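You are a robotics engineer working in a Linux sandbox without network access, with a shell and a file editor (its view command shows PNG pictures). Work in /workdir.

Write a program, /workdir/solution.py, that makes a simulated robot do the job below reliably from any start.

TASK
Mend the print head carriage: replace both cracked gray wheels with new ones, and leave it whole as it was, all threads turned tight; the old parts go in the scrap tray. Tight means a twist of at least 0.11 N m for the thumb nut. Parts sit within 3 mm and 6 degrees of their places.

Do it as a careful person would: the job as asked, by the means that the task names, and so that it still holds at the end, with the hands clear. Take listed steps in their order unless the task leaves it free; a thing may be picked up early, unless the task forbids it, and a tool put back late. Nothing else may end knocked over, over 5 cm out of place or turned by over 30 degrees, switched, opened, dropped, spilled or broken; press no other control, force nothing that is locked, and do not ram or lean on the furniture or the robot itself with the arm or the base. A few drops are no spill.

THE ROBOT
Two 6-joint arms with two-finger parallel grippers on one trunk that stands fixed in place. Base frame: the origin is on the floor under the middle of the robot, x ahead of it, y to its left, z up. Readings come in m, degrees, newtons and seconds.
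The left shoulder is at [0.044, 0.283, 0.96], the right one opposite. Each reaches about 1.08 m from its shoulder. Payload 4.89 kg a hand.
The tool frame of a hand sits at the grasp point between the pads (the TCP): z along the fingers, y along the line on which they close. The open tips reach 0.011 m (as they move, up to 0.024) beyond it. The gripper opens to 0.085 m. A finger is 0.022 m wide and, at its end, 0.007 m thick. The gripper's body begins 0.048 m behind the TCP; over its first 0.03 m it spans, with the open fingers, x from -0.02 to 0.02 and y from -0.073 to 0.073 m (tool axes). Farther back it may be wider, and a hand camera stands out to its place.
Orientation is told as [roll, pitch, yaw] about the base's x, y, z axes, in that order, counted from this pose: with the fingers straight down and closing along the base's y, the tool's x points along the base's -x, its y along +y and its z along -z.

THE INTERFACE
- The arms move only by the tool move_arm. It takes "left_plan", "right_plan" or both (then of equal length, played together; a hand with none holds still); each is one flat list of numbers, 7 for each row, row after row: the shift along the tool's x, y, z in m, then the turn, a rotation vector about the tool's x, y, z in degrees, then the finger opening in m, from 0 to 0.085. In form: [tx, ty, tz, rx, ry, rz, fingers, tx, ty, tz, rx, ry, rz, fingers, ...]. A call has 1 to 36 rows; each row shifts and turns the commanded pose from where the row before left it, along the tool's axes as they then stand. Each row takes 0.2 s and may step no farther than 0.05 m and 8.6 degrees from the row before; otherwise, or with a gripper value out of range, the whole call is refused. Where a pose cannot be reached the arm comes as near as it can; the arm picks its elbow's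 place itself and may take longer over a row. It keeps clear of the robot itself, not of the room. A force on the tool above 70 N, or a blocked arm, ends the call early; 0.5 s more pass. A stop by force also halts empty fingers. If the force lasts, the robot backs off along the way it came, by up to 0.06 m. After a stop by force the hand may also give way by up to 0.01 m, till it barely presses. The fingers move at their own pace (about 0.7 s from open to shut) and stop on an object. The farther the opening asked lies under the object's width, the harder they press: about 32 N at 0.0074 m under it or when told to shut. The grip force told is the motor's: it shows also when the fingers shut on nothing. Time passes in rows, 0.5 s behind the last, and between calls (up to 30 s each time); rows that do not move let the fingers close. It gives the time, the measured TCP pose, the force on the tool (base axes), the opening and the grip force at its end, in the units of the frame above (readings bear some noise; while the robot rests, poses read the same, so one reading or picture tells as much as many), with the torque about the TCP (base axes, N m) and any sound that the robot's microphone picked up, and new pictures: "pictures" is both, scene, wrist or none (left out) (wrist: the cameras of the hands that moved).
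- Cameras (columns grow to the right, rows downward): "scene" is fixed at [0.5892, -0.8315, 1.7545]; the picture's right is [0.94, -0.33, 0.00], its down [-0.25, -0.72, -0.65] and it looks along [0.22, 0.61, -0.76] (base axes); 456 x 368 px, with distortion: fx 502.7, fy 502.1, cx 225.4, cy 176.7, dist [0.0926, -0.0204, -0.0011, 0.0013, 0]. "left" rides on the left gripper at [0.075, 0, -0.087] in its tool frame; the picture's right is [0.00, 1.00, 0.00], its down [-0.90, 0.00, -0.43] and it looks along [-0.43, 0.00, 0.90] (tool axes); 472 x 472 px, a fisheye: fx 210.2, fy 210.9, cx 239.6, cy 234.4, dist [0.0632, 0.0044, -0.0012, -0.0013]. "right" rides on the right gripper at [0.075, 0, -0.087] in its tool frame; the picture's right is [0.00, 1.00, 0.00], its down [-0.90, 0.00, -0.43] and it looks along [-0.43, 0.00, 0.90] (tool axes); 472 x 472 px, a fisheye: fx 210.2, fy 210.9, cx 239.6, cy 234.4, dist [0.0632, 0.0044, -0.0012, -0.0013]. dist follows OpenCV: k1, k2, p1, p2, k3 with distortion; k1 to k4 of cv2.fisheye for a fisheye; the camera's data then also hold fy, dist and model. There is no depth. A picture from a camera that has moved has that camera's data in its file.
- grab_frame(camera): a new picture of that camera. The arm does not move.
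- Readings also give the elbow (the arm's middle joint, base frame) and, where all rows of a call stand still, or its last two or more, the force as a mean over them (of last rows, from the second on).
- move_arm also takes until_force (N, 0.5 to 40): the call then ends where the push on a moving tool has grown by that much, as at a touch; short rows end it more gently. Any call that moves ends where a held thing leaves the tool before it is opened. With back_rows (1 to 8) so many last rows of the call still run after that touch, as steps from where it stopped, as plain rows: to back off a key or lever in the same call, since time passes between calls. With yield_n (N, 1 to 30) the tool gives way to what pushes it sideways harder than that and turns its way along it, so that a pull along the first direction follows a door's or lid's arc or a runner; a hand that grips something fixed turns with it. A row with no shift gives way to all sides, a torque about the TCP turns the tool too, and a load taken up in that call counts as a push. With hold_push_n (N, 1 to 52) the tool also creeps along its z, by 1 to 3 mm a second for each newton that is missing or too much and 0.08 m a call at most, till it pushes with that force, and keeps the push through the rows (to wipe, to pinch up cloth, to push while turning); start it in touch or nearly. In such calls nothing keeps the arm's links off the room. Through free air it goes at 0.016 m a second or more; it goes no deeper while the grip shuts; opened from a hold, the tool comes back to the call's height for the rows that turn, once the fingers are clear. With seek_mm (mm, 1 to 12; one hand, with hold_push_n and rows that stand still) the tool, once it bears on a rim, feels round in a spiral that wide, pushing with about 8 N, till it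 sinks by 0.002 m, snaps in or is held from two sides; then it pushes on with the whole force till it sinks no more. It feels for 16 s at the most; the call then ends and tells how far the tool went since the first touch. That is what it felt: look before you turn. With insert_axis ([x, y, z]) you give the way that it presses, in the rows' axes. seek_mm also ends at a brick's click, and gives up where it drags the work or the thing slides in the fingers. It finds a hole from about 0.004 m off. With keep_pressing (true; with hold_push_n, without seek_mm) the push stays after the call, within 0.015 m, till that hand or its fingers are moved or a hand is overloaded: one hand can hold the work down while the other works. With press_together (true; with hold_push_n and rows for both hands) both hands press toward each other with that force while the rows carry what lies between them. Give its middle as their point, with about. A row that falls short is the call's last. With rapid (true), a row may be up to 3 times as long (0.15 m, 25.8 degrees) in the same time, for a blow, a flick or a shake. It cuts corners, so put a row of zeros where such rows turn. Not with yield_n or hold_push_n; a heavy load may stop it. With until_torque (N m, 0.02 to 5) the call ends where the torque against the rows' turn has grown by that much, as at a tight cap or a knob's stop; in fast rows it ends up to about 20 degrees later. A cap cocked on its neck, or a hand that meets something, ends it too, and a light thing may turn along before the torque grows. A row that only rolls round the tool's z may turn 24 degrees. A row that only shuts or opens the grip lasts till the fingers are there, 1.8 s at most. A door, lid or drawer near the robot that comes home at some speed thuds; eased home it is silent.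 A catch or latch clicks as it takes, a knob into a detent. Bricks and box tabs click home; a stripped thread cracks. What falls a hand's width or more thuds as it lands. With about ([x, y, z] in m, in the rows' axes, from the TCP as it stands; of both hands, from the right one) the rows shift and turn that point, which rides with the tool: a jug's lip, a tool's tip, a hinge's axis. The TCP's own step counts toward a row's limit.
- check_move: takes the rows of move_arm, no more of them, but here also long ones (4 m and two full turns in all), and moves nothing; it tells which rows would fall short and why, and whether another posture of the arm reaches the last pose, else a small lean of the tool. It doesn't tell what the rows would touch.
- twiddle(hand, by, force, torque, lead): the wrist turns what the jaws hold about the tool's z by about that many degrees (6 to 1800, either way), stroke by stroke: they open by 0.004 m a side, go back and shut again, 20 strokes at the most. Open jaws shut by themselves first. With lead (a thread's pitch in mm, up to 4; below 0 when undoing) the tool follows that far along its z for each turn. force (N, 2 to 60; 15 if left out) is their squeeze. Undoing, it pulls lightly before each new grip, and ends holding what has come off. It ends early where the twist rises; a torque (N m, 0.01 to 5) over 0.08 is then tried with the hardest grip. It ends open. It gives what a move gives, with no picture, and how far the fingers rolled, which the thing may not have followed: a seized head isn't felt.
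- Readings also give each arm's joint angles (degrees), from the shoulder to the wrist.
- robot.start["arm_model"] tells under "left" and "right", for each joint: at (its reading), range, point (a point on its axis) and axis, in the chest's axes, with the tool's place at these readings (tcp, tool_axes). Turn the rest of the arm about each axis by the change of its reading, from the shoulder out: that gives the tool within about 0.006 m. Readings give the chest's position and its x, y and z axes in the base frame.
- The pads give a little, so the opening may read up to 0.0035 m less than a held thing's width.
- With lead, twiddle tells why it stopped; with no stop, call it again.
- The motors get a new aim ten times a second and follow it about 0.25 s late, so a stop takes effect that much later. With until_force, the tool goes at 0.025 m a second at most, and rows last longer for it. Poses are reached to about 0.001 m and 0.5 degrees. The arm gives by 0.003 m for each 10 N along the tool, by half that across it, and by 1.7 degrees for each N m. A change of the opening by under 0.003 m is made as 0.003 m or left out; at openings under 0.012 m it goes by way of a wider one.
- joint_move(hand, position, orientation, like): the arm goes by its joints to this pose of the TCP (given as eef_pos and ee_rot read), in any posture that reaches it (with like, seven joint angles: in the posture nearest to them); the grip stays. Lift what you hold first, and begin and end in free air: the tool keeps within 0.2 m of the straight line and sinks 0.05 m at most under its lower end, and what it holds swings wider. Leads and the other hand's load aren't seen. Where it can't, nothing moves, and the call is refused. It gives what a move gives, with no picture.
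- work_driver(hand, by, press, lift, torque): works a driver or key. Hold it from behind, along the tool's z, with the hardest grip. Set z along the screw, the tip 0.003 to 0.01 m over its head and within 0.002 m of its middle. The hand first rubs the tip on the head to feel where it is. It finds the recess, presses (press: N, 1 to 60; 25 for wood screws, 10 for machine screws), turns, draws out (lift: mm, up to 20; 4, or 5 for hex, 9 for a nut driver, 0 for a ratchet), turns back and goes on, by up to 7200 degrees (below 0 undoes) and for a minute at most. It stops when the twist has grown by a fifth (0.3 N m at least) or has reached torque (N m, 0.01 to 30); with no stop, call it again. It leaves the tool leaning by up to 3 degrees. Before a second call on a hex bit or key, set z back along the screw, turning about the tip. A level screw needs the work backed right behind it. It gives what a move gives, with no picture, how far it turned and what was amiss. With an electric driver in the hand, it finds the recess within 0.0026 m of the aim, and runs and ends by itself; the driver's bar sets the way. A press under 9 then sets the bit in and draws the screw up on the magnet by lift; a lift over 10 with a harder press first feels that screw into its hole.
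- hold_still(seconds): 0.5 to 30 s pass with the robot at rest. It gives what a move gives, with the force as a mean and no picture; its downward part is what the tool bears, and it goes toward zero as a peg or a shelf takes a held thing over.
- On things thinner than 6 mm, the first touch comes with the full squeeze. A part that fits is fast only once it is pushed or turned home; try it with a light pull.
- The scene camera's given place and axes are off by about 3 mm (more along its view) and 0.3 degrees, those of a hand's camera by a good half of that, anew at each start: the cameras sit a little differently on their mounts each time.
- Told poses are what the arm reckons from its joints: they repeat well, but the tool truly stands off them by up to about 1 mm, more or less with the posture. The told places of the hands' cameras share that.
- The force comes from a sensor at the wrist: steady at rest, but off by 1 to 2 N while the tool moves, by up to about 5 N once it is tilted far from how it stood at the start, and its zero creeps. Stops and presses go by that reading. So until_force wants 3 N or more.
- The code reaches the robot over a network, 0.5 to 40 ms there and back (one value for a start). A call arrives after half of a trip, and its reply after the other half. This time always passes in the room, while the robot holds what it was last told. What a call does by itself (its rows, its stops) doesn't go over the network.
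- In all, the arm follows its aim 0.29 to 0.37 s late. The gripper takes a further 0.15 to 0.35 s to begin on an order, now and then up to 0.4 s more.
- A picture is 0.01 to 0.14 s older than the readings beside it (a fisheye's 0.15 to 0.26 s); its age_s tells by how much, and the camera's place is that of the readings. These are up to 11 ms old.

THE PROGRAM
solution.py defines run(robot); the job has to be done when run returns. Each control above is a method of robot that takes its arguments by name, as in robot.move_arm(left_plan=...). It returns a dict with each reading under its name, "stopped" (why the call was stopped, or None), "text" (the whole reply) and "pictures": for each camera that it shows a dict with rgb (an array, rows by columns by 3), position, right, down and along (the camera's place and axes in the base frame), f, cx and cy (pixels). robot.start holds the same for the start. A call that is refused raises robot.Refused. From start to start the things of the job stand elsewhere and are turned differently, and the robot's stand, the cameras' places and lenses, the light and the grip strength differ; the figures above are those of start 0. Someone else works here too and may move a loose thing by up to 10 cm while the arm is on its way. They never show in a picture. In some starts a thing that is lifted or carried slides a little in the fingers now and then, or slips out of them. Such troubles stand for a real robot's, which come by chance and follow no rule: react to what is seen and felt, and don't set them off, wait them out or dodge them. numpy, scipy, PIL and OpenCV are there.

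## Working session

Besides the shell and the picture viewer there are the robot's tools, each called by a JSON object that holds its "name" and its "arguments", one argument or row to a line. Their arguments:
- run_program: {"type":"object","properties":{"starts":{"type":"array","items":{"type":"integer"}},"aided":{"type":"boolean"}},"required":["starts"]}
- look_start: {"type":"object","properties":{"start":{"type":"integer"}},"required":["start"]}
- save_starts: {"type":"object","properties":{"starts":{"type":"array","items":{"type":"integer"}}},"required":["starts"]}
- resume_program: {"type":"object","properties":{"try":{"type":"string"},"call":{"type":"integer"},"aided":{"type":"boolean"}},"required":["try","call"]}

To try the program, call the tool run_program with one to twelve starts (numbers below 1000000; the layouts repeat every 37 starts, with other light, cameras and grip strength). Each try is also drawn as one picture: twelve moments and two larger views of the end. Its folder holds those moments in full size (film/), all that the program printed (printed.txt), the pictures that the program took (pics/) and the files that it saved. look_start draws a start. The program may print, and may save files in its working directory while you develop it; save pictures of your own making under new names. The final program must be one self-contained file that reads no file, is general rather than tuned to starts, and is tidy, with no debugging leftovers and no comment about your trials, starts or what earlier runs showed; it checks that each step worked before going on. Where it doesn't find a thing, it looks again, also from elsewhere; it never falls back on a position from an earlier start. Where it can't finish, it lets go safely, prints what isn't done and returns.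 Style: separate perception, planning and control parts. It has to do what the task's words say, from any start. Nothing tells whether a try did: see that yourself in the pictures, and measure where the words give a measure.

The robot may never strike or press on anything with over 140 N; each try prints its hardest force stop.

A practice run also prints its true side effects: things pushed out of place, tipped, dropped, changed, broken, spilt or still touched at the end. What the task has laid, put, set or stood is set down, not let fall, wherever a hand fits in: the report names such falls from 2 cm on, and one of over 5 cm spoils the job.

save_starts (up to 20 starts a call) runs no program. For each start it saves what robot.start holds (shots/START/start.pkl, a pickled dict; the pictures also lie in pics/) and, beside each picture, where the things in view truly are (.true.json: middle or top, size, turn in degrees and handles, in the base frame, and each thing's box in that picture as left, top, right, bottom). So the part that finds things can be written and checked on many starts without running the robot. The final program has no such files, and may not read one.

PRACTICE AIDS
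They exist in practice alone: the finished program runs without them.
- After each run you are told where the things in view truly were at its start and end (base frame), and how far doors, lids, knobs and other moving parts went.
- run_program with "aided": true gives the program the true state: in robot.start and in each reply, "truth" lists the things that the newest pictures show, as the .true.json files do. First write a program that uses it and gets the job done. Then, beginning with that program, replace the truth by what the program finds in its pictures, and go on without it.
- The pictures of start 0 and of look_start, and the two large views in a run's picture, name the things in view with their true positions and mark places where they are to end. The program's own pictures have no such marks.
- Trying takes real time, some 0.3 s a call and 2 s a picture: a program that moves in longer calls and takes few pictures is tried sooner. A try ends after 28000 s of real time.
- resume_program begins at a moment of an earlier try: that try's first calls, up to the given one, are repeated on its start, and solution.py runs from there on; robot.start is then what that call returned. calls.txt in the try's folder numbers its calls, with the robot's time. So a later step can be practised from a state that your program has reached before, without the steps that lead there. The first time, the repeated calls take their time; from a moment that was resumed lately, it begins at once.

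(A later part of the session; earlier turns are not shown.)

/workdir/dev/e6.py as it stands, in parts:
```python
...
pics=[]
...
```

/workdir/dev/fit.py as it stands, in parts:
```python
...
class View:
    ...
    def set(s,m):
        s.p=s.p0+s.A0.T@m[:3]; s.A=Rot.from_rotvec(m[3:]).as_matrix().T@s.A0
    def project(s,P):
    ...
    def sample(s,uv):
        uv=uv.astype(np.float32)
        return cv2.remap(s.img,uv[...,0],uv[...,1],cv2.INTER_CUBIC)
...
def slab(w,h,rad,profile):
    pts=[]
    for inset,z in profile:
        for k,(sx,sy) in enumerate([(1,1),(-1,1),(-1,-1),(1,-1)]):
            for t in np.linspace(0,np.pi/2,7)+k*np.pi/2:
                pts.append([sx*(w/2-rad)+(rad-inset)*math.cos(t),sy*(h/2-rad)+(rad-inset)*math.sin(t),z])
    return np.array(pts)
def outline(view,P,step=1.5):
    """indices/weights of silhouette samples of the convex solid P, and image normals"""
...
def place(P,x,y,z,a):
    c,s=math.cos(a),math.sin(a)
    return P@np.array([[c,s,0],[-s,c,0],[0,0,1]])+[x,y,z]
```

```bash
cd /workdir; grep -v '^spun' runs/008_start7/printed.txt | head -48 | cut -c1-230; grep '^spun' runs/008_start7/printed.txt | cut -c1-130
```

```text
b t 7.8 pos [0.7059, 0.2262, 0.8111] rot [0.0, -0.1, -93.1] F [0.1, -0.7, 0.4] T [0.1, 0.01, 0.01] w 0.032 gf 0.0 stop None cmd [0.706  0.2261 0.812 ]
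broke t 10.8 pos [0.7059, 0.2269, 0.8112] rot [0.2, 0.0, -48.0] F [0.0, -0.3, 0.5] T [0.05, 0.02, -0.01] w 0.0316 gf 0.1 stop None cmd [0.7059 0.2269 0.8112]
gripped t 71.4 pos [0.7061, 0.2254, 0.816] rot [0.4, 0.0, -70.9] F [-0.2, -0.4, 0.8] T [0.06, -0.02, 0.01] w 0.0256 gf 20.7 stop None cmd [0.706  0.2261 0.8158]
lift3 t 73.3 pos [0.7061, 0.2253, 0.8191] rot [0.4, 0.0, -70.9] F [0.0, 0.1, -0.2] T [-0.01, 0.02, 0.0] w 0.0256 gf 20.6 stop None cmd [0.706  0.2261 0.8188]
lifted t 75.3 pos [0.706, 0.2256, 0.8379] rot [0.4, 0.0, -70.9] F [-0.3, -0.4, -0.3] T [0.05, -0.03, 0.0] w 0.0256 gf 20.5 stop None cmd [0.706  0.2261 0.8378]
carried t 77.8 pos [0.7004, 0.37, 0.8388] rot [0.3, 0.4, -71.0] F [0.1, -0.7, 0.2] T [0.1, 0.02, -0.01] w 0.0256 gf 21.3 stop None cmd [0.7    0.37   0.8378]
down t 80.9 pos [0.7003, 0.3699, 0.7666] rot [0.3, 0.3, -71.0] F [0.0, -0.1, 0.9] T [-0.02, 0.0, 0.01] w 0.0256 gf 20.6 stop stopped in row 5 (left hand): the force on the tool changed by as much as was asked; the commanded pose n
      [('alumi', [0.701, 0.282, 0.775], -86.0, 0), ('front', [0.683, 0.253, 0.79], -86.0, 0), ('thumb', [0.701, 0.282, 0.79], -86.0, 0), ('thumb', [0.7, 0.371, 0.746], 28.0, 0), ('thumb', [0.663, 0.251, 0.79], -86.0, 0), ('crack',
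b t 91.4 pos [0.7008, 0.2825, 0.812] rot [0.1, 0.3, 55.9] F [-0.1, -0.9, 0.5] T [0.12, 0.0, 0.0] w 0.0316 gf 0.1 stop None cmd [0.7012 0.2822 0.812 ]
broke t 94.2 pos [0.7015, 0.2833, 0.8119] rot [0.2, 0.5, 100.8] F [-0.1, -0.5, 0.2] T [0.07, 0.01, 0.0] w 0.0316 gf 0.1 stop None cmd [0.7015 0.2833 0.8119]
gripped t 154.8 pos [0.7016, 0.2815, 0.8163] rot [0.3, -0.1, 78.2] F [-0.1, -0.3, 0.7] T [0.03, -0.02, -0.01] w 0.0256 gf 19.8 stop None cmd [0.7012 0.2822 0.8158]
lift3 t 156.6 pos [0.7016, 0.2816, 0.819] rot [0.3, -0.1, 78.2] F [0.0, -0.6, -0.3] T [0.09, 0.02, 0.0] w 0.0256 gf 20.0 stop None cmd [0.7012 0.2822 0.8188]
lifted t 158.6 pos [0.7015, 0.2815, 0.8382] rot [0.3, -0.1, 78.2] F [0.2, -0.7, -0.9] T [0.1, 0.05, -0.01] w 0.0256 gf 19.6 stop None cmd [0.7012 0.2822 0.8378]
carried t 161.1 pos [0.6997, 0.4295, 0.8383] rot [0.0, -0.3, 78.2] F [0.1, -0.6, -0.2] T [0.09, 0.02, 0.0] w 0.0256 gf 19.9 stop None cmd [0.7    0.43   0.8378]
down t 164.4 pos [0.7001, 0.4291, 0.7666] rot [0.0, -0.3, 78.2] F [0.7, -0.4, 0.6] T [0.05, 0.1, 0.02] w 0.0256 gf 19.6 stop stopped in row 5 (left hand): the force on the tool changed by as much as was asked; the commanded pose n
      [('alumi', [0.701, 0.282, 0.775], -81.0, 0), ('front', [0.685, 0.251, 0.79], -81.0, 0), ('thumb', [0.699, 0.429, 0.746], -33.0, 0), ('thumb', [0.7, 0.371, 0.746], 28.0, 0), ('thumb', [0.665, 0.247, 0.79], -81.0, 0), ('crack'
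b t 174.1 pos [0.665, 0.2476, 0.8128] rot [-0.2, 0.0, -12.9] F [0.2, -0.1, 0.1] T [0.01, 0.03, 0.0] w 0.0316 gf 0.1 stop None cmd [0.6654 0.2474 0.812 ]
broke t 176.9 pos [0.6651, 0.2481, 0.8124] rot [-0.3, 0.1, 31.9] F [-0.2, -0.1, 0.2] T [0.01, -0.02, 0.0] w 0.0324 gf 0.0 stop None cmd [0.6651 0.2481 0.8124]
gripped t 237.2 pos [0.6652, 0.2469, 0.8162] rot [0.0, -0.2, 9.1] F [-0.2, -0.3, 0.5] T [0.0, -0.03, 0.0] w 0.0252 gf 20.2 stop None cmd [0.6654 0.2474 0.8158]
lift3 t 239.1 pos [0.6653, 0.2473, 0.8187] rot [0.0, -0.1, 9.1] F [0.2, -0.4, -2.4] T [0.03, 0.09, -0.02] w 0.0252 gf 20.1 stop None cmd [0.6654 0.2474 0.8188]
lifted t 241.1 pos [0.6654, 0.2474, 0.8383] rot [0.0, -0.1, 9.1] F [-0.4, -0.7, -2.9] T [0.09, 0.01, -0.01] w 0.0252 gf 19.2 stop None cmd [0.6654 0.2474 0.8378]
carried t 244.6 pos [0.6981, 0.4899, 0.8382] rot [0.0, -0.1, 9.1] F [-0.2, -0.7, -2.8] T [0.08, 0.03, 0.0] w 0.0252 gf 20.6 stop None cmd [0.7    0.49   0.8378]
down t 247.4 pos [0.7018, 0.491, 0.8077] rot [0.3, -2.1, 9.1] F [-0.3, -0.2, -0.1] T [-0.02, -0.16, -0.01] w 0.0248 gf 19.1 stop stopped in row 3 (left hand): the force on the tool changed by as much as was asked; the commanded po
      [('alumi', [0.7, 0.49, 0.775], -77.0, 2), ('front', [0.719, 0.496, 0.792], -77.0, 6), ('thumb', [0.7, 0.417, 0.746], -39.0, 0), ('thumb', [0.7, 0.371, 0.746], 28.0, 0), ('thumb', [0.7, 0.49, 0.795], 84.0, 0), ('crack', [0.73
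gripped t 258.1 pos [0.7285, 0.4968, 0.8116] rot [0.0, 0.7, 12.9] F [0.0, -0.3, 0.5] T [0.02, 0.03, 0.01] w 0.014 gf 22.0 stop None cmd [0.7297 0.4972 0.8125]
lift3 t 259.9 pos [0.7286, 0.4967, 0.8143] rot [0.0, 0.7, 12.9] F [0.4, -0.3, -0.7] T [0.05, 0.07, 0.0] w 0.014 gf 22.1 stop None cmd [0.7297 0.4972 0.8155]
lifted t 262.4 pos [0.729, 0.4971, 0.8395] rot [0.0, 0.7, 12.9] F [-0.2, -0.4, -3.2] T [0.06, -0.03, -0.02] w 0.014 gf 22.1 stop None cmd [0.7297 0.4972 0.8405]
carried t 266.0 pos [0.7996, 0.2405, 0.8389] rot [0.0, 0.7, 12.9] F [-0.3, 0.3, -2.4] T [-0.03, -0.04, 0.0] w 0.014 gf 22.0 stop None cmd [0.8    0.24   0.8405]
down t 269.4 pos [0.8028, 0.2406, 0.8081] rot [-0.2, 0.1, 13.0] F [-2.3, -0.4, 5.3] T [0.02, 0.11, 0.0] w 0.014 gf 19.5 stop stopped in row 3 (left hand): the force on the tool changed by as much as was asked; the commanded pose n
      [('front', [0.793, 0.238, 0.79], -77.0, 0), ('thumb', [0.7, 0.417, 0.746], -39.0, 0), ('thumb', [0.7, 0.371, 0.746], 28.0, 0), ('thumb', [0.773, 0.234, 0.795], 84.0, 0), ('crack', [0.806, 0.271, 0.764], -77.0, 0), ('crack', 
gripped spacer t 281.7 pos [0.8204, 0.2153, 0.808] rot [0.2, 0.1, -60.9] F [-6.0, -0.4, 27.4] T [0.02, 0.16, 0.03] w 0.0044 gf 7.8 stop None cmd [0.8193 0.2163 0.7965]
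lift3 t 283.6 pos [0.8207, 0.2154, 0.808] rot [0.2, 0.1, -60.9] F [-4.4, -0.8, 21.4] T [0.02, 0.1, 0.02] w 0.0044 gf 7.7 stop None cmd [0.8193 0.2163 0.7995]
lifted t 286.4 pos [0.8191, 0.2165, 0.8296] rot [0.0, 0.2, -60.9] F [-0.3, -0.3, -2.3] T [0.02, -0.01, -0.01] w 0.0044 gf 7.8 stop None cmd [0.8193 0.2163 0.8315]
carried t 288.7 pos [0.7201, 0.1403, 0.8295] rot [0.0, 0.2, -60.9] F [0.6, 0.3, -2.0] T [-0.06, 0.11, -0.01] w 0.0044 gf 7.0 stop None cmd [0.72   0.14   0.8315]
down t 291.3 pos [0.7237, 0.1397, 0.8082] rot [0.6, 0.1, -60.9] F [-0.5, 0.4, 1.0] T [-0.1, 0.0, -0.01] w 0.0044 gf 7.7 stop stopped in row 2 (left hand): the force on the tool changed by as much as was asked; the commanded pose n
      [('front', [0.696, 0.165, 0.79], -78.0, 0), ('thumb', [0.7, 0.417, 0.746], -39.0, 0), ('thumb', [0.7, 0.371, 0.746], 28.0, 0), ('thumb', [0.677, 0.161, 0.795], 83.0, 0), ('crack', [0.71, 0.197, 0.764], -78.0, 0), ('crack', [
gripped spacer t 303.5 pos [0.7112, 0.1961, 0.8078] rot [0.0, 0.2, 84.9] F [-5.1, 1.5, 25.7] T [0.0, 0.17, -0.02] w 0.0072 gf 3.9 stop None cmd [0.7108 0.1964 0.7965]
lift3 t 305.3 pos [0.7113, 0.196, 0.8079] rot [-0.1, 0.2, 85.0] F [-1.7, -0.2, 18.7] T [0.01, 0.02, -0.01] w 0.0068 gf 2.6 stop None cmd [0.7108 0.1964 0.7995]
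lifted t 308.2 pos [0.7111, 0.196, 0.8311] rot [0.2, 0.1, 85.0] F [-0.2, -0.4, -0.4] T [0.05, -0.01, -0.01] w 0.006 gf 0.1 stop None cmd [0.7108 0.1964 0.8315]
carried t 310.2 pos [0.7202, 0.0896, 0.832] rot [0.2, 0.1, 85.0] F [-0.2, 0.3, 0.2] T [-0.05, -0.02, -0.02] w 0.006 gf 0.1 stop None cmd [0.72   0.09   0.8315]
down t 313.8 pos [0.7202, 0.0896, 0.7646] rot [0.2, 0.1, 85.0] F [-0.2, -0.6, 0.5] T [0.06, 0.03, 0.02] w 0.006 gf 0.2 stop stopped in row 5 (left hand): the force on the tool changed by as much as was asked; the commanded pose no
      [('alumi', [0.721, 0.142, 0.775], -79.0, 0), ('front', [0.696, 0.165, 0.79], -79.0, 0), ('thumb', [0.7, 0.417, 0.746], -39.0, 0), ('thumb', [0.7, 0.371, 0.746], 28.0, 0), ('thumb', [0.676, 0.161, 0.795], 82.0, 0), ('crack', 
gripped wheel t 327.3 pos [0.7223, 0.1406, 0.7909] rot [0.4, 0.0, -63.3] F [0.2, -0.3, 10.9] T [0.05, -0.05, -0.1] w 0.0408 gf 19.9 stop None cmd [0.7215 0.1414 0.7855]
lift3 t 329.8 pos [0.7217, 0.1411, 0.7923] rot [0.6, -0.2, -63.1] F [-0.4, -0.8, 7.4] T [-0.03, -0.1, -0.15] w 0.0388 gf 20.0 stop None cmd [0.7215 0.1414 0.7885]
lifted t 331.4 pos [0.7227, 0.1419, 0.807] rot [0.7, -0.4, -63.2] F [0.3, 1.1, 7.5] T [0.02, -0.06, -0.01] w 0.0168 gf 0.0 stop stopped in row 5 (left hand): the force on the tool changed by as much as was asked; the commanded pos
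carried t 332.9 pos [0.7776, 0.1394, 0.8081] rot [0.1, 0.2, -63.2] F [-4.8, 0.5, 12.2] T [-0.07, 0.19, -0.02] w 0.0208 gf 1.9 stop None cmd [0.78  0.14  0.807]
down t 335.2 pos [0.7804, 0.1385, 0.8069] rot [-0.9, 0.2, -63.4] F [0.6, 0.2, 1.5] T [0.04, -0.08, -0.01] w 0.0188 gf 0.1 stop stopped in row 3 (left hand): the force on the tool changed by as much as was asked; the commanded pose
      [('front', [0.74, 0.152, 0.79], -62.0, 0), ('thumb', [0.7, 0.417, 0.746], -39.0, 0), ('thumb', [0.7, 0.371, 0.746], 28.0, 0), ('thumb', [0.722, 0.143, 0.795], 99.0, 0), ('crack', [0.745, 0.187, 0.764], -62.0, 0), ('crack', [
spun0 t 19.8 pos [0.7059, 0.2261, 0.8218] rot [-0.1, 0.0, 162.8] F [-1.0, -0.2, 5.4] T [0.09, 0.05, -0.04] w 0.0092 gf 0.0 stop No
spun1 t 27.3 pos [0.7059, 0.2261, 0.8225] rot [-0.1, 0.0, 162.7] F [-1.1, 0.0, 6.7] T [0.05, 0.1, -0.03] w 0.0096 gf 0.0 stop None
spun2 t 34.9 pos [0.7061, 0.2256, 0.8231] rot [0.0, 0.1, 163.0] F [-0.2, 0.1, 5.2] T [0.03, 0.07, -0.03] w 0.0096 gf 0.1 stop None
spun3 t 42.4 pos [0.706, 0.2262, 0.8238] rot [0.0, 0.0, 162.7] F [-1.2, -0.1, 5.0] T [0.02, 0.04, -0.04] w 0.0096 gf 0.1 stop None
spun4 t 49.8 pos [0.7062, 0.2259, 0.8246] rot [0.0, 0.2, 162.7] F [0.0, -1.9, 6.7] T [-0.01, 0.02, -0.04] w 0.0096 gf 0.1 stop Non
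spun5 t 57.3 pos [0.7061, 0.2262, 0.8255] rot [-0.1, 0.2, 162.6] F [0.6, 1.1, 6.5] T [0.05, 0.0, -0.04] w 0.0096 gf 0.1 stop None 
spun6 t 64.7 pos [0.7058, 0.2264, 0.8258] rot [0.0, 0.1, 162.9] F [0.0, -0.3, 3.2] T [0.08, 0.02, -0.01] w 0.0096 gf 0.0 stop None
spun0 t 104.5 pos [0.7012, 0.2824, 0.8217] rot [0.0, 0.1, 167.9] F [-0.1, 1.6, 6.6] T [0.17, 0.02, -0.04] w 0.0092 gf 0.8 stop Non
spun1 t 112.0 pos [0.702, 0.2822, 0.8225] rot [0.2, 0.2, 168.1] F [1.4, 0.6, 4.2] T [0.11, -0.04, -0.03] w 0.0092 gf 0.7 stop None
spun2 t 119.5 pos [0.7018, 0.282, 0.8232] rot [0.2, -0.1, 167.8] F [-2.0, 0.5, 6.6] T [0.14, -0.02, -0.01] w 0.0092 gf 0.2 stop No
spun3 t 126.9 pos [0.7011, 0.2816, 0.8238] rot [0.0, 0.0, 168.1] F [-1.0, -0.3, 5.1] T [0.02, 0.08, -0.03] w 0.0092 gf 0.1 stop No
spun4 t 134.3 pos [0.7018, 0.2819, 0.8246] rot [0.1, 0.3, 167.9] F [0.4, 0.1, 4.4] T [0.13, 0.07, -0.03] w 0.0092 gf 0.5 stop None
spun5 t 141.8 pos [0.7018, 0.2812, 0.8253] rot [0.0, -0.1, 168.3] F [-0.1, -1.3, 5.1] T [0.04, -0.03, -0.02] w 0.0092 gf 0.0 stop 
spun6 t 149.3 pos [0.7017, 0.2822, 0.8257] rot [0.1, 0.1, 168.0] F [0.5, 0.5, 6.3] T [0.2, 0.01, -0.02] w 0.0092 gf 0.2 stop None 
spun0 t 186.6 pos [0.6655, 0.2481, 0.8216] rot [0.1, 0.2, 164.8] F [1.2, 0.3, 4.0] T [0.11, 0.01, -0.02] w 0.0088 gf 0.9 stop None
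spun1 t 194.1 pos [0.665, 0.2481, 0.8224] rot [0.1, 0.1, 164.7] F [-1.5, 0.1, 6.2] T [0.1, -0.03, -0.03] w 0.0088 gf 0.2 stop None
spun2 t 201.5 pos [0.6658, 0.2471, 0.8228] rot [0.1, 0.1, 164.7] F [0.2, -0.3, 4.5] T [0.08, -0.01, -0.02] w 0.0088 gf 0.0 stop No
spun3 t 209.0 pos [0.6657, 0.2469, 0.8236] rot [-0.1, 0.0, 165.0] F [0.2, -0.8, 4.2] T [0.07, 0.03, -0.02] w 0.0088 gf 0.0 stop No
spun4 t 216.4 pos [0.6658, 0.2478, 0.8242] rot [0.0, 0.1, 164.8] F [-0.2, 2.0, 5.3] T [0.08, -0.11, -0.02] w 0.0092 gf 1.0 stop No
spun5 t 223.9 pos [0.666, 0.2472, 0.8248] rot [0.2, 0.1, 164.8] F [-0.2, -0.1, 4.3] T [0.05, 0.03, -0.01] w 0.0088 gf 0.1 stop Non
spun6 t 231.3 pos [0.666, 0.2476, 0.8253] rot [0.3, 0.3, 164.9] F [1.7, -1.1, 4.6] T [0.06, -0.06, -0.03] w 0.0088 gf 0.1 stop Non
```

```bash
cd /workdir; cat >> dev/fit.py <<'E'
def edges2(view,uv,n,member,reach):
    s=np.arange(-reach-2.5,reach+2.51,0.25)
    prof=view.sample(uv[:,None]+s[None,:,None]*n[:,None])
    m=member(prof)
    k=8
    score=(m[:,:-2*k]*(1-m[:,2*k:]))*np.clip(m[:,k-3:-k-3]-m[:,k+3:len(s)-k+3],0,1)
    c=np.argmax(score*(1-0.3*np.abs(s[k:-k])/(reach+1)),1); r=np.arange(len(uv))
    q=score[r,c]; c=c+k
    o=prof[r,c-k]; o=o/(np.linalg.norm(o,axis=1,keepdims=True)+1e-6)
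    b=prof[r,c+k]; u=b-o*np.sum(b*o,1,keepdims=True)
    al=np.einsum('ijk,ik->ij',prof,u)
    g=np.clip(al[:,1:]-al[:,:-1],0,None)**3; sm=(s[:-1]+s[1:])/2
    g=g*(np.abs(sm[None]-s[c][:,None])<=2)
    off=(g*sm).sum(1)/(g.sum(1)+1e-9)
    return uv+off[:,None]*n,(q>0.25)&(np.linalg.norm(u,axis=1)>8)
E
cat > dev/t2.py <<'E'
import pickle,sys
sys.path.insert(0,'dev')
from fit import *
EDGE=edges2 if sys.argv[1]=='2' else edges
names='sx sy r amp zb zt w l rad hb bt bb oy'.split()
g0=np.array([0.028,0.0203,0.0124,0.0005,0.044,0.056,0.1,0.086,0.009,0.0095,0.001,0.001,0.0])
A=np.arange(80)*2*np.pi/80
def solids(g,smooth=False):
    sx,sy,r,amp,zb,zt,w,l,rad,hb,bt,bb,oy=g
    rr=r+(0 if smooth else amp)*np.cos(10*(A-np.pi/2))
    nut=np.vstack([np.c_[rr*np.cos(A),rr*np.sin(A),np.full(80,z)] for z in (zb,zt)])
    out=[(nut+[x,y,0],orange) for x,y in ((sx,sy),(-sx,sy),(0,-sy))]
    out.append((slab(w,l,rad,[(bb,0),(0,bb),(0,hb-bt),(bt,hb)])+[0,oy,0],blue))
    return out
for st in (0,1,3,5,9,12,19,20,27,31,32):
    P=[p for p in pickle.load(open(f'runs/008_start{st}/pics.pkl','rb')) if p['tag']=='cal']
    car=[t for t in P[0]['truth'] if t['name']=='print head carriage'][0]
    views=[View(p['pic']) for p in P]
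    x=np.r_[car['centre'][:2],0.74,np.radians(car['yaw']),np.zeros(6),g0]
    for it,reach in enumerate((6,4,3,2)):
        obs=[]
        for vi,v in enumerate(views):
            v.set(x[4:10])
            for si,((S,mem),(S2,_)) in enumerate(zip(solids(x[10:],True),solids(x[10:]))):
                i,j,w,uv,n=outline(v,place(S,*x[:4]))
                Q=place(S2,*x[:4]);uv=v.project(Q[i]*(1-w)+Q[j]*w)
                e,ok=EDGE(v,uv,n,mem,reach)
                obs.append((vi,si,i[ok],j[ok],w[ok],e[ok],n[ok]))
        def res(x,split=False):
            S=[place(s,*x[:4]) for s,_ in solids(x[10:])]
            for v in views:v.set(x[4:10])
            r=[np.sum((views[vi].project(S[si][i]*(1-w)+S[si][j]*w)-e)*n,1) for vi,si,i,j,w,e,n in obs]
            if split:return r
            return np.concatenate(r+[x[4:7]/0.002*0.5,x[7:10]/0.003*0.5,(x[10:]-g0)/0.001*(10 if it<2 else 1),[(x[2]-0.74)/1e-4]])
        x=least_squares(res,x,loss='cauchy',f_scale=0.4,x_scale=1e-3,max_nfev=12).x
    rs=res(x,True)
    sh=np.array([np.linalg.lstsq(np.c_[o[-1],np.ones(len(r))],np.clip(r,-.7,.7),rcond=None)[0] for o,r in zip(obs,rs)]).reshape(len(views),4,3)
    print(st,np.round(x[:2]*1000-np.array(car['centre'][:2])*1000,1),(np.degrees(x[3])-car['yaw']).round(1),np.round(x[4:7]*1000,1),np.degrees(x[7:10]).round(2),'|',' '.join('%s %.2f'%(a,b*1000) for a,b in zip(names,x[10:])),'| med %.2f'%np.median(np.abs(np.concatenate(rs))),'shift rms nut %.2f base %.2f'%(np.sqrt((sh[:,:3,:2]**2).mean()),np.sqrt((sh[:,3,:2]**2).mean())))
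E
time python3 dev/t2.py 1; python3 dev/t2.py 2
```

```text
0 [ 0.7 -0.3] -0.3 [  1.5 -13.4  31.2] [-0.06 -0.03 -0.02] | sx 28.02 sy 20.28 r 12.56 amp 0.44 zb 47.54 zt 55.76 w 99.69 l 85.82 rad 10.25 hb 9.48 bt 1.02 bb 1.93 oy 0.21 | med 0.17 shift rms nut 0.20 base 0.13
1 [0.8 0.3] -0.0 [ 0.9  0.4 -2.6] [-0.05  0.18 -0.11] | sx 28.11 sy 20.33 r 12.59 amp 0.46 zb 47.49 zt 55.98 w 100.31 l 86.19 rad 10.22 hb 9.39 bt 1.11 bb 3.29 oy 0.14 | med 0.16 shift rms nut 0.17 base 0.10
3 [-1.   1.4] 0.1 [0.7 0.7 1.8] [-0.18  0.21  0.06] | sx 27.98 sy 20.22 r 12.45 amp 0.46 zb 47.00 zt 55.87 w 99.60 l 85.61 rad 10.24 hb 9.51 bt 0.99 bb 2.90 oy 0.11 | med 0.15 shift rms nut 0.17 base 0.09
5 [1.4 0.5] -0.4 [  0.9 -18.4  42.8] [0.02 0.31 0.1 ] | sx 28.09 sy 20.32 r 12.57 amp 0.46 zb 44.53 zt 53.11 w 100.31 l 86.22 rad 10.41 hb 9.45 bt 4.24 bb 0.90 oy 0.39 | med 0.22 shift rms nut 0.31 base 0.16
9 [-0.8 -2. ] 0.3 [0.7 2.7 0. ] [-0.46  0.19  0.01] | sx 28.05 sy 20.30 r 12.53 amp 0.45 zb 47.01 zt 55.74 w 99.63 l 85.42 rad 10.09 hb 9.49 bt 0.86 bb 2.62 oy 0.17 | med 0.17 shift rms nut 0.25 base 0.17
12 [-1.1 -1.8] 0.2 [ -0.  -10.7  21.8] [-0.05  0.38 -0.38] | sx 28.07 sy 20.30 r 12.50 amp 0.46 zb 47.18 zt 55.88 w 100.08 l 86.06 rad 10.23 hb 9.37 bt 1.13 bb 1.71 oy 0.28 | med 0.17 shift rms nut 0.16 base 0.11
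19 [ 1.3 -1.1] -0.3 [ 0.1  0.4 -5.1] [-0.01  0.01  0.02] | sx 28.22 sy 20.43 r 12.67 amp 0.39 zb 47.69 zt 55.88 w 100.16 l 85.90 rad 10.30 hb 10.17 bt 1.91 bb 3.29 oy 0.21 | med 0.20 shift rms nut 0.21 base 0.17
20 [1.6 0.3] 0.1 [1.7 0.1 0.4] [-0.2   0.18 -0.24] | sx 27.98 sy 20.30 r 12.49 amp 0.39 zb 47.76 zt 56.01 w 99.90 l 85.83 rad 10.45 hb 9.42 bt 1.08 bb 3.81 oy 0.36 | med 0.19 shift rms nut 0.21 base 0.13
27 [-1.9 -1. ] 0.5 [ 1.7  1.  -1.6] [-0.31  0.03 -0.12] | sx 28.14 sy 20.39 r 12.58 amp 0.43 zb 46.44 zt 55.14 w 100.06 l 85.72 rad 10.06 hb 9.24 bt 1.26 bb 1.30 oy 0.14 | med 0.20 shift rms nut 0.25 base 0.16
31 [-0.8  1.7] 0.1 [-0.5 -2.   2.5] [-0.24  0.23  0.07] | sx 28.12 sy 20.34 r 12.57 amp 0.43 zb 44.22 zt 53.01 w 100.06 l 85.87 rad 10.26 hb 6.66 bt 1.06 bb 1.00 oy 0.19 | med 0.21 shift rms nut 0.19 base 0.17
32 [-0.3  2.1] -0.5 [ 0.6  4.9 -7.7] [-0.04  0.43 -0.12] | sx 28.07 sy 20.32 r 12.51 amp 0.42 zb 46.89 zt 55.62 w 99.68 l 85.74 rad 10.27 hb 9.46 bt 1.04 bb 1.49 oy 0.25 | med 0.18 shift rms nut 0.17 base 0.12
0 [ 0.7 -0.3] -0.3 [  1.5 -15.1  34.5] [-0.06 -0.01 -0.02] | sx 28.01 sy 20.28 r 12.40 amp 0.35 zb 48.38 zt 56.98 w 99.27 l 85.17 rad 9.92 hb 9.30 bt -0.37 bb 0.97 oy 0.23 | med 0.17 shift rms nut 0.18 base 0.11
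1 [0.9 0.3] -0.1 [ 0.8 -0.8 -0.2] [-0.08  0.19 -0.06] | sx 28.06 sy 20.37 r 12.55 amp 0.31 zb 44.59 zt 53.32 w 100.20 l 86.10 rad 10.25 hb 9.44 bt 3.62 bb 0.98 oy 0.12 | med 0.21 shift rms nut 0.19 base 0.10
3 [-1.   1.4] 0.1 [0.8 0.8 1.7] [-0.14  0.19  0.07] | sx 27.93 sy 20.22 r 12.38 amp 0.38 zb 47.06 zt 55.95 w 99.74 l 85.71 rad 10.35 hb 9.46 bt 1.04 bb 3.92 oy 0.11 | med 0.18 shift rms nut 0.21 base 0.09
real	0m13.008s
user	0m25.137s
sys	0m0.172s
Traceback (most recent call last):
  File "/workdir/dev/t2.py", line 27, in <module>
    e,ok=EDGE(v,uv,n,mem,reach)
         ~~~~^^^^^^^^^^^^^^^^^^
  File "/workdir/dev/fit.py", line 76, in edges2
    prof=view.sample(uv[:,None]+s[None,:,None]*n[:,None])
  File "/workdir/dev/fit.py", line 27, in sample
    return cv2.remap(s.img,uv[...,0],uv[...,1],cv2.INTER_CUBIC)
           ~~~~~~~~~^^^^^^^^^^^^^^^^^^^^^^^^^^^^^^^^^^^^^^^^^^^
cv2.error: OpenCV(4.12.0) /io/opencv/modules/imgproc/src/imgwarp.cpp:1713: error: (-215:Assertion failed) dst.cols < SHRT_MAX && dst.rows < SHRT_MAX && src.cols < SHRT_MAX && src.rows < SHRT_MAX in function 'remap'
```

```bash
cd /workdir; ls; ls dev runs; cat dev/lib0.py; cat dev/e6.py
```

```text
dev
pics
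runs
shots
solution.py
start0
dev:
cam.py
e1.py
e2.py
e3.py
e4.py
e5.py
e6.py
fit.py
lib0.py
m.png
m0.png
m1.png
t1.py
t2.py
z.png

runs:
003_start8
004_start8
005_start8
006_start7
006_start8
007_start7
008_start0
008_start1
008_start12
008_start19
008_start20
008_start27
008_start3
008_start31
008_start32
008_start5
008_start7
008_start9
import numpy as np, math, pickle
from scipy.spatial.transform import Rotation as Rot
R0=np.diag([-1.,1.,-1.])
def rot_of(rpy): return Rot.from_euler('xyz',rpy,degrees=True).as_matrix()@R0
def down(yaw,pitch=0,roll=0): return Rot.from_euler('z',yaw,degrees=True).as_matrix()@Rot.from_euler('xy',[roll,pitch],degrees=True).as_matrix()@R0
class Arm:
    def __init__(s,robot,side):
        s.robot=robot;s.side=side;s.last=robot.start;s.sync();s.grip=min(0.085,robot.start[side+'_grip_width'])
    def sync(s):
        s.p=np.array(s.last[s.side+'_eef_pos'],float);s.R=rot_of(s.last[s.side+'_ee_rot'])
    def rows(s,p,R,grip,step=0.04,turn=8.0):
        d=np.array(p)-s.p; rv=Rot.from_matrix(s.R.T@R).as_rotvec()
        n=max(1,int(math.ceil(max(np.linalg.norm(d)/step,np.degrees(np.linalg.norm(rv))/turn))))
        out=[];Rc=s.R.copy()
        for i in range(n):
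            out.append(list(Rc.T@d/n)+list(np.degrees(rv)/n)+[grip]); Rc=Rc@Rot.from_rotvec(rv/n).as_matrix()
        return out
    def send(s,rows,**kw):
        for i in range(0,len(rows),36):
            k=dict(kw)
            if i+36<len(rows): k['pictures']='none'
            k.setdefault('pictures','none')
            s.last=s.robot.move_arm(**{s.side+'_plan':[float(v) for r in rows[i:i+36] for v in r]},**k)
            if s.last['stopped']: break
        return s.last
    def go(s,p,R=None,grip=None,step=0.04,turn=8.0,still=1,**kw):
        if R is None:R=s.R
        if grip is not None:s.grip=grip
        rows=s.rows(p,R,s.grip,step,turn)+[[0]*6+[s.grip]]*still
        r=s.send(rows,**kw)
        s.p=np.array(p,float);s.R=R
        if r['stopped']: s.sync()
        return r
    def fingers(s,g,**kw):
        s.grip=g
        return s.send([[0]*6+[g]],**kw)
    def show(s,tag):
        r=s.last;h=s.side
        print(tag,'t',r['t'],'pos',r[h+'_eef_pos'],'rot',r[h+'_ee_rot'],'F',r[h+'_force'],'T',r[h+'_wrist_torque'],'w',r[h+'_grip_width'],'gf',r[h+'_grasp_force'],'stop',r['stopped'],'cmd',np.round(s.p,4))
def truth(r,name): return [t for t in r['truth'] if t['name']==name]
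import time
pics=[]
def allt(r): 
    return r.get('truth',[])
def snap(robot,A,tag,cam=None):
    r=robot.grab_frame(camera=cam or A.side); pics.append(dict(tag=tag,side=A.side,pos=A.last[A.side+'_eef_pos'],rot=A.last[A.side+'_ee_rot'],w=A.last[A.side+'_grip_width'],pic=r['pictures'][cam or A.side],truth=r['truth']))
    pickle.dump(pics,open('pics.pkl','wb')); return r
def gather(robot):
    L=Arm(robot,'left');R=Arm(robot,'right')
    car=truth(robot.start,'print head carriage')[0]
    c=np.array(car['centre']);a=car['yaw']
    L.go([L.p[0],max(L.p[1],0.42),1.02]);R.go([R.p[0],min(R.p[1],-0.3),1.02])
    for y in (0.45,0.2):
        L.go([0.80,y,0.96],down(0));snap(robot,L,'survey')
    L.go([0.6,0.45,1.0])
    for y in (-0.25,-0.02):
        R.go([0.80,y,0.96],down(0));snap(robot,R,'survey')
    R.go([0.55,-0.45,1.0]);snap(robot,R,'scene','scene')
    A=L
    if np.hypot(c[0]-.06,c[1]-.42)>np.hypot(c[0]-.06,c[1]+.42): A=R; L.go([0.55,0.45,1.0])
    A.go([c[0],c[1],0.9]);snap(robot,A,'cal')
    for yaw,z,off in [(0,0.83,0),(0,0.83,0.04),(60,0.86,0.0),(120,0.83,0),(120,0.84,0.05),(-60,0.83,0.02),(-120,0.83,0),(-120,0.88,0.04)]:
        d=np.array([math.cos(math.radians(yaw)),math.sin(math.radians(yaw)),0])*off
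        if abs(yaw-(-60))<1: A.go(A.p,down(20),turn=8)
        A.go([c[0]+d[0],c[1]+d[1],z],down(yaw),still=2);snap(robot,A,'cal')
    A.go([c[0],c[1],0.86],down(0))
    for t in truth(robot.start,'roller wheel'):
        w=t['centre']
        if w[2]<0.75 and np.hypot(w[0]-.06,w[1]-(.42 if A is L else -.42))<0.89:
            A.go([w[0],w[1],0.86]);snap(robot,A,'wheel');A.go([w[0],w[1],0.80]);snap(robot,A,'wheel');A.go([w[0],w[1],0.86])
def show(r,names):
    print('     ',[(t['name'][:5],t['centre'],t['yaw'],t['tilt']) for t in r.get('truth',[]) if t['name'] in names],'real %.0f'%(time.time()-T0))
def strip(robot):
    L=Arm(robot,'left')
    car=truth(robot.start,'print head carriage')[0]
    def frame():
        car=truth(snap(robot,L,'frame'),'print head carriage')[0]
        c=np.array(car['centre']);a=car['yaw']
        ex=np.array([math.cos(math.radians(a)),math.sin(math.radians(a)),0]);ey=np.array([-ex[1],ex[0],0])
        return c,a,ex,ey
    c=np.array(car['centre'])
    L.go([c[0],c[1],0.86],down(0))
    S=[(0.028,0.0205,106),(-0.028,0.0205,74),(0,-0.0205,0)]
    spots=[(0.70,0.37),(0.70,0.43),(0.70,0.49),(0.80,0.24),(0.72,0.14),(0.72,0.09),(0.78,0.14),(0.78,0.08)]
    def setdown(k,tipgap,w,reach):
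        p=spots[k]
        L.go([p[0],p[1],L.p[2]],step=0.02,pictures='none');L.show('carried')
        L.go([p[0],p[1],0.74+tipgap+reach+0.004],step=0.02);snap(robot,L,'held low')
        L.go([p[0],p[1],0.74+tipgap+reach-0.004],step=0.002,until_force=3,still=0);L.show('down');L.sync()
        L.fingers(w+0.01);snap(robot,L,'released')
        L.go([p[0],p[1],0.80],step=0.02);r=snap(robot,L,'parked');show(r,('thumb nut','front plate','aluminum spacer','cracked gray wheel'))
        L.go([p[0],p[1],0.84],step=0.02)
    def lift(z0,dz):
        L.go([L.p[0],L.p[1],z0+0.003],step=0.001,still=2);L.show('lift3')
        L.go([L.p[0],L.p[1],z0+dz],step=0.004,still=2,until_force=4);L.show('lifted');snap(robot,L,'held')
    for k,(sx,sy,fd) in enumerate(S):
        c,a,ex,ey=frame();n=c+sx*ex+sy*ey
        n=min((np.array(t['centre']) for t in pics[-1]['truth'] if t['name']=='thumb nut'),key=lambda p:np.linalg.norm(p-n))*0.5+n*0.5
        yaw=(a+fd)%180-90
        L.go([n[0],n[1],0.84],down(yaw-22),grip=0.032,still=2);snap(robot,L,'hover')
        L.go([n[0],n[1],0.812],still=2,step=0.01);L.show('b')
        g=0
        L.send([[0]*6+[g],[0,0,0.008,0,0,0,g]]+[[0,0,0,0,0,-15,g]]*3+[[0,0,-0.008,0,0,0,g],[0]*6+[0.032]]);L.sync();L.show('broke')
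        L.go([n[0],n[1],0.83]);L.fingers(0.009)
        d=-L.last['left_joint angles'][6]-168;m=int(abs(d)/24)+1
        L.send([[0,0,0,0,0,-d/m,0.009]]*m);L.sync()
        L.go([n[0],n[1],0.8262],still=2)
        top=0.7962
        for i in range(7):
            dz=L.last['left_eef_pos'][2]-(top+0.0245-0.0015)
            L.send([[0,0,dz,0,0,0,0.009]]+[[0,0,0,0,0,-24,0.009]]*14);L.show('spun%d'%i)
            if i<6: L.send([[0,0,-0.005,0,0,0,0.009],[0]*6+[0.009]]+[[0,0,0,0,0,24,0.009]]*14)
            top+=0.0008*330/360
        L.send([[0,0,-0.008,0,0,0,0.009],[0]*6+[0.033]]);L.sync()
        d=(yaw-L.last['left_ee_rot'][2]);d=d-360 if d>0 else d;m=int(abs(d)/24)+1
        L.send([[0,0,0,0,0,-d/m,0.033]]*m);L.sync()
        L.go([n[0],n[1],0.8158],down(yaw),grip=0.033,step=0.01);L.fingers(0.019);L.show('gripped');snap(robot,L,'gripped')
        lift(0.8158,0.022)
        setdown(k,0.0025,0.025,0.0243)
        L.go([c[0],c[1],0.86],down(0))
    c,a,ex,ey=frame();n=c+0.010*ey;yaw=(a+0)%180-90
    L.go([n[0],n[1],0.84],down(yaw),grip=0.024,still=2);snap(robot,L,'hover')
    L.go([n[0],n[1],0.8125],step=0.01);L.fingers(0.007);L.show('gripped');snap(robot,L,'gripped')
    lift(0.8125,0.028)
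    setdown(3,0.007,0.014,0.0246)
    k=4
    for name,zb,w in (('spacer',0.770,0.012),('wheel',0.759,0.024)):
        for sx,sy,fd in S[:2]:
            L.go([c[0],c[1],0.84],down(0))
            c,a,ex,ey=frame();n=c+sx*ex+sy*ey;yaw=(a+fd)%180-90
            L.go([n[0],n[1],0.835],down(yaw),grip=w+0.01,still=2);snap(robot,L,'hover')
            z=zb+0.002+0.0245
            L.go([n[0],n[1],z],step=0.01);snap(robot,L,'around');L.fingers(w-0.005);L.show('gripped '+name);snap(robot,L,'gripped')
            lift(z,0.805-zb)
            setdown(k,0.002,w,0.0245);k+=1
    for yaw,z,off in [(0,0.86,0),(0,0.83,0.04),(90,0.83,0),(-90,0.83,0.0)]:
        d=np.array([math.cos(math.radians(yaw)),math.sin(math.radians(yaw)),0])*off
        L.go([c[0]+d[0],c[1]+d[1],z],down(yaw),still=2,grip=0.085);snap(robot,L,'bare')
    L.go([c[0]-0.07,c[1],0.85],down(0))
    L.go([c[0]-0.06,c[1],0.80],down(0,-35),still=2);snap(robot,L,'side')
    L.go([c[0]-0.06,c[1],0.86],down(0))
    L.go([0.8,0.25,0.96]);snap(robot,L,'survey')
    L.go([0.6,0.45,1.0]);snap(robot,L,'scene','scene')
def run(robot):
    global T0;T0=time.time()
    c=truth(robot.start,'print head carriage')[0]['centre']
    if c[:2]==[0.684,0.253]: strip(robot)
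    else: gather(robot)
```

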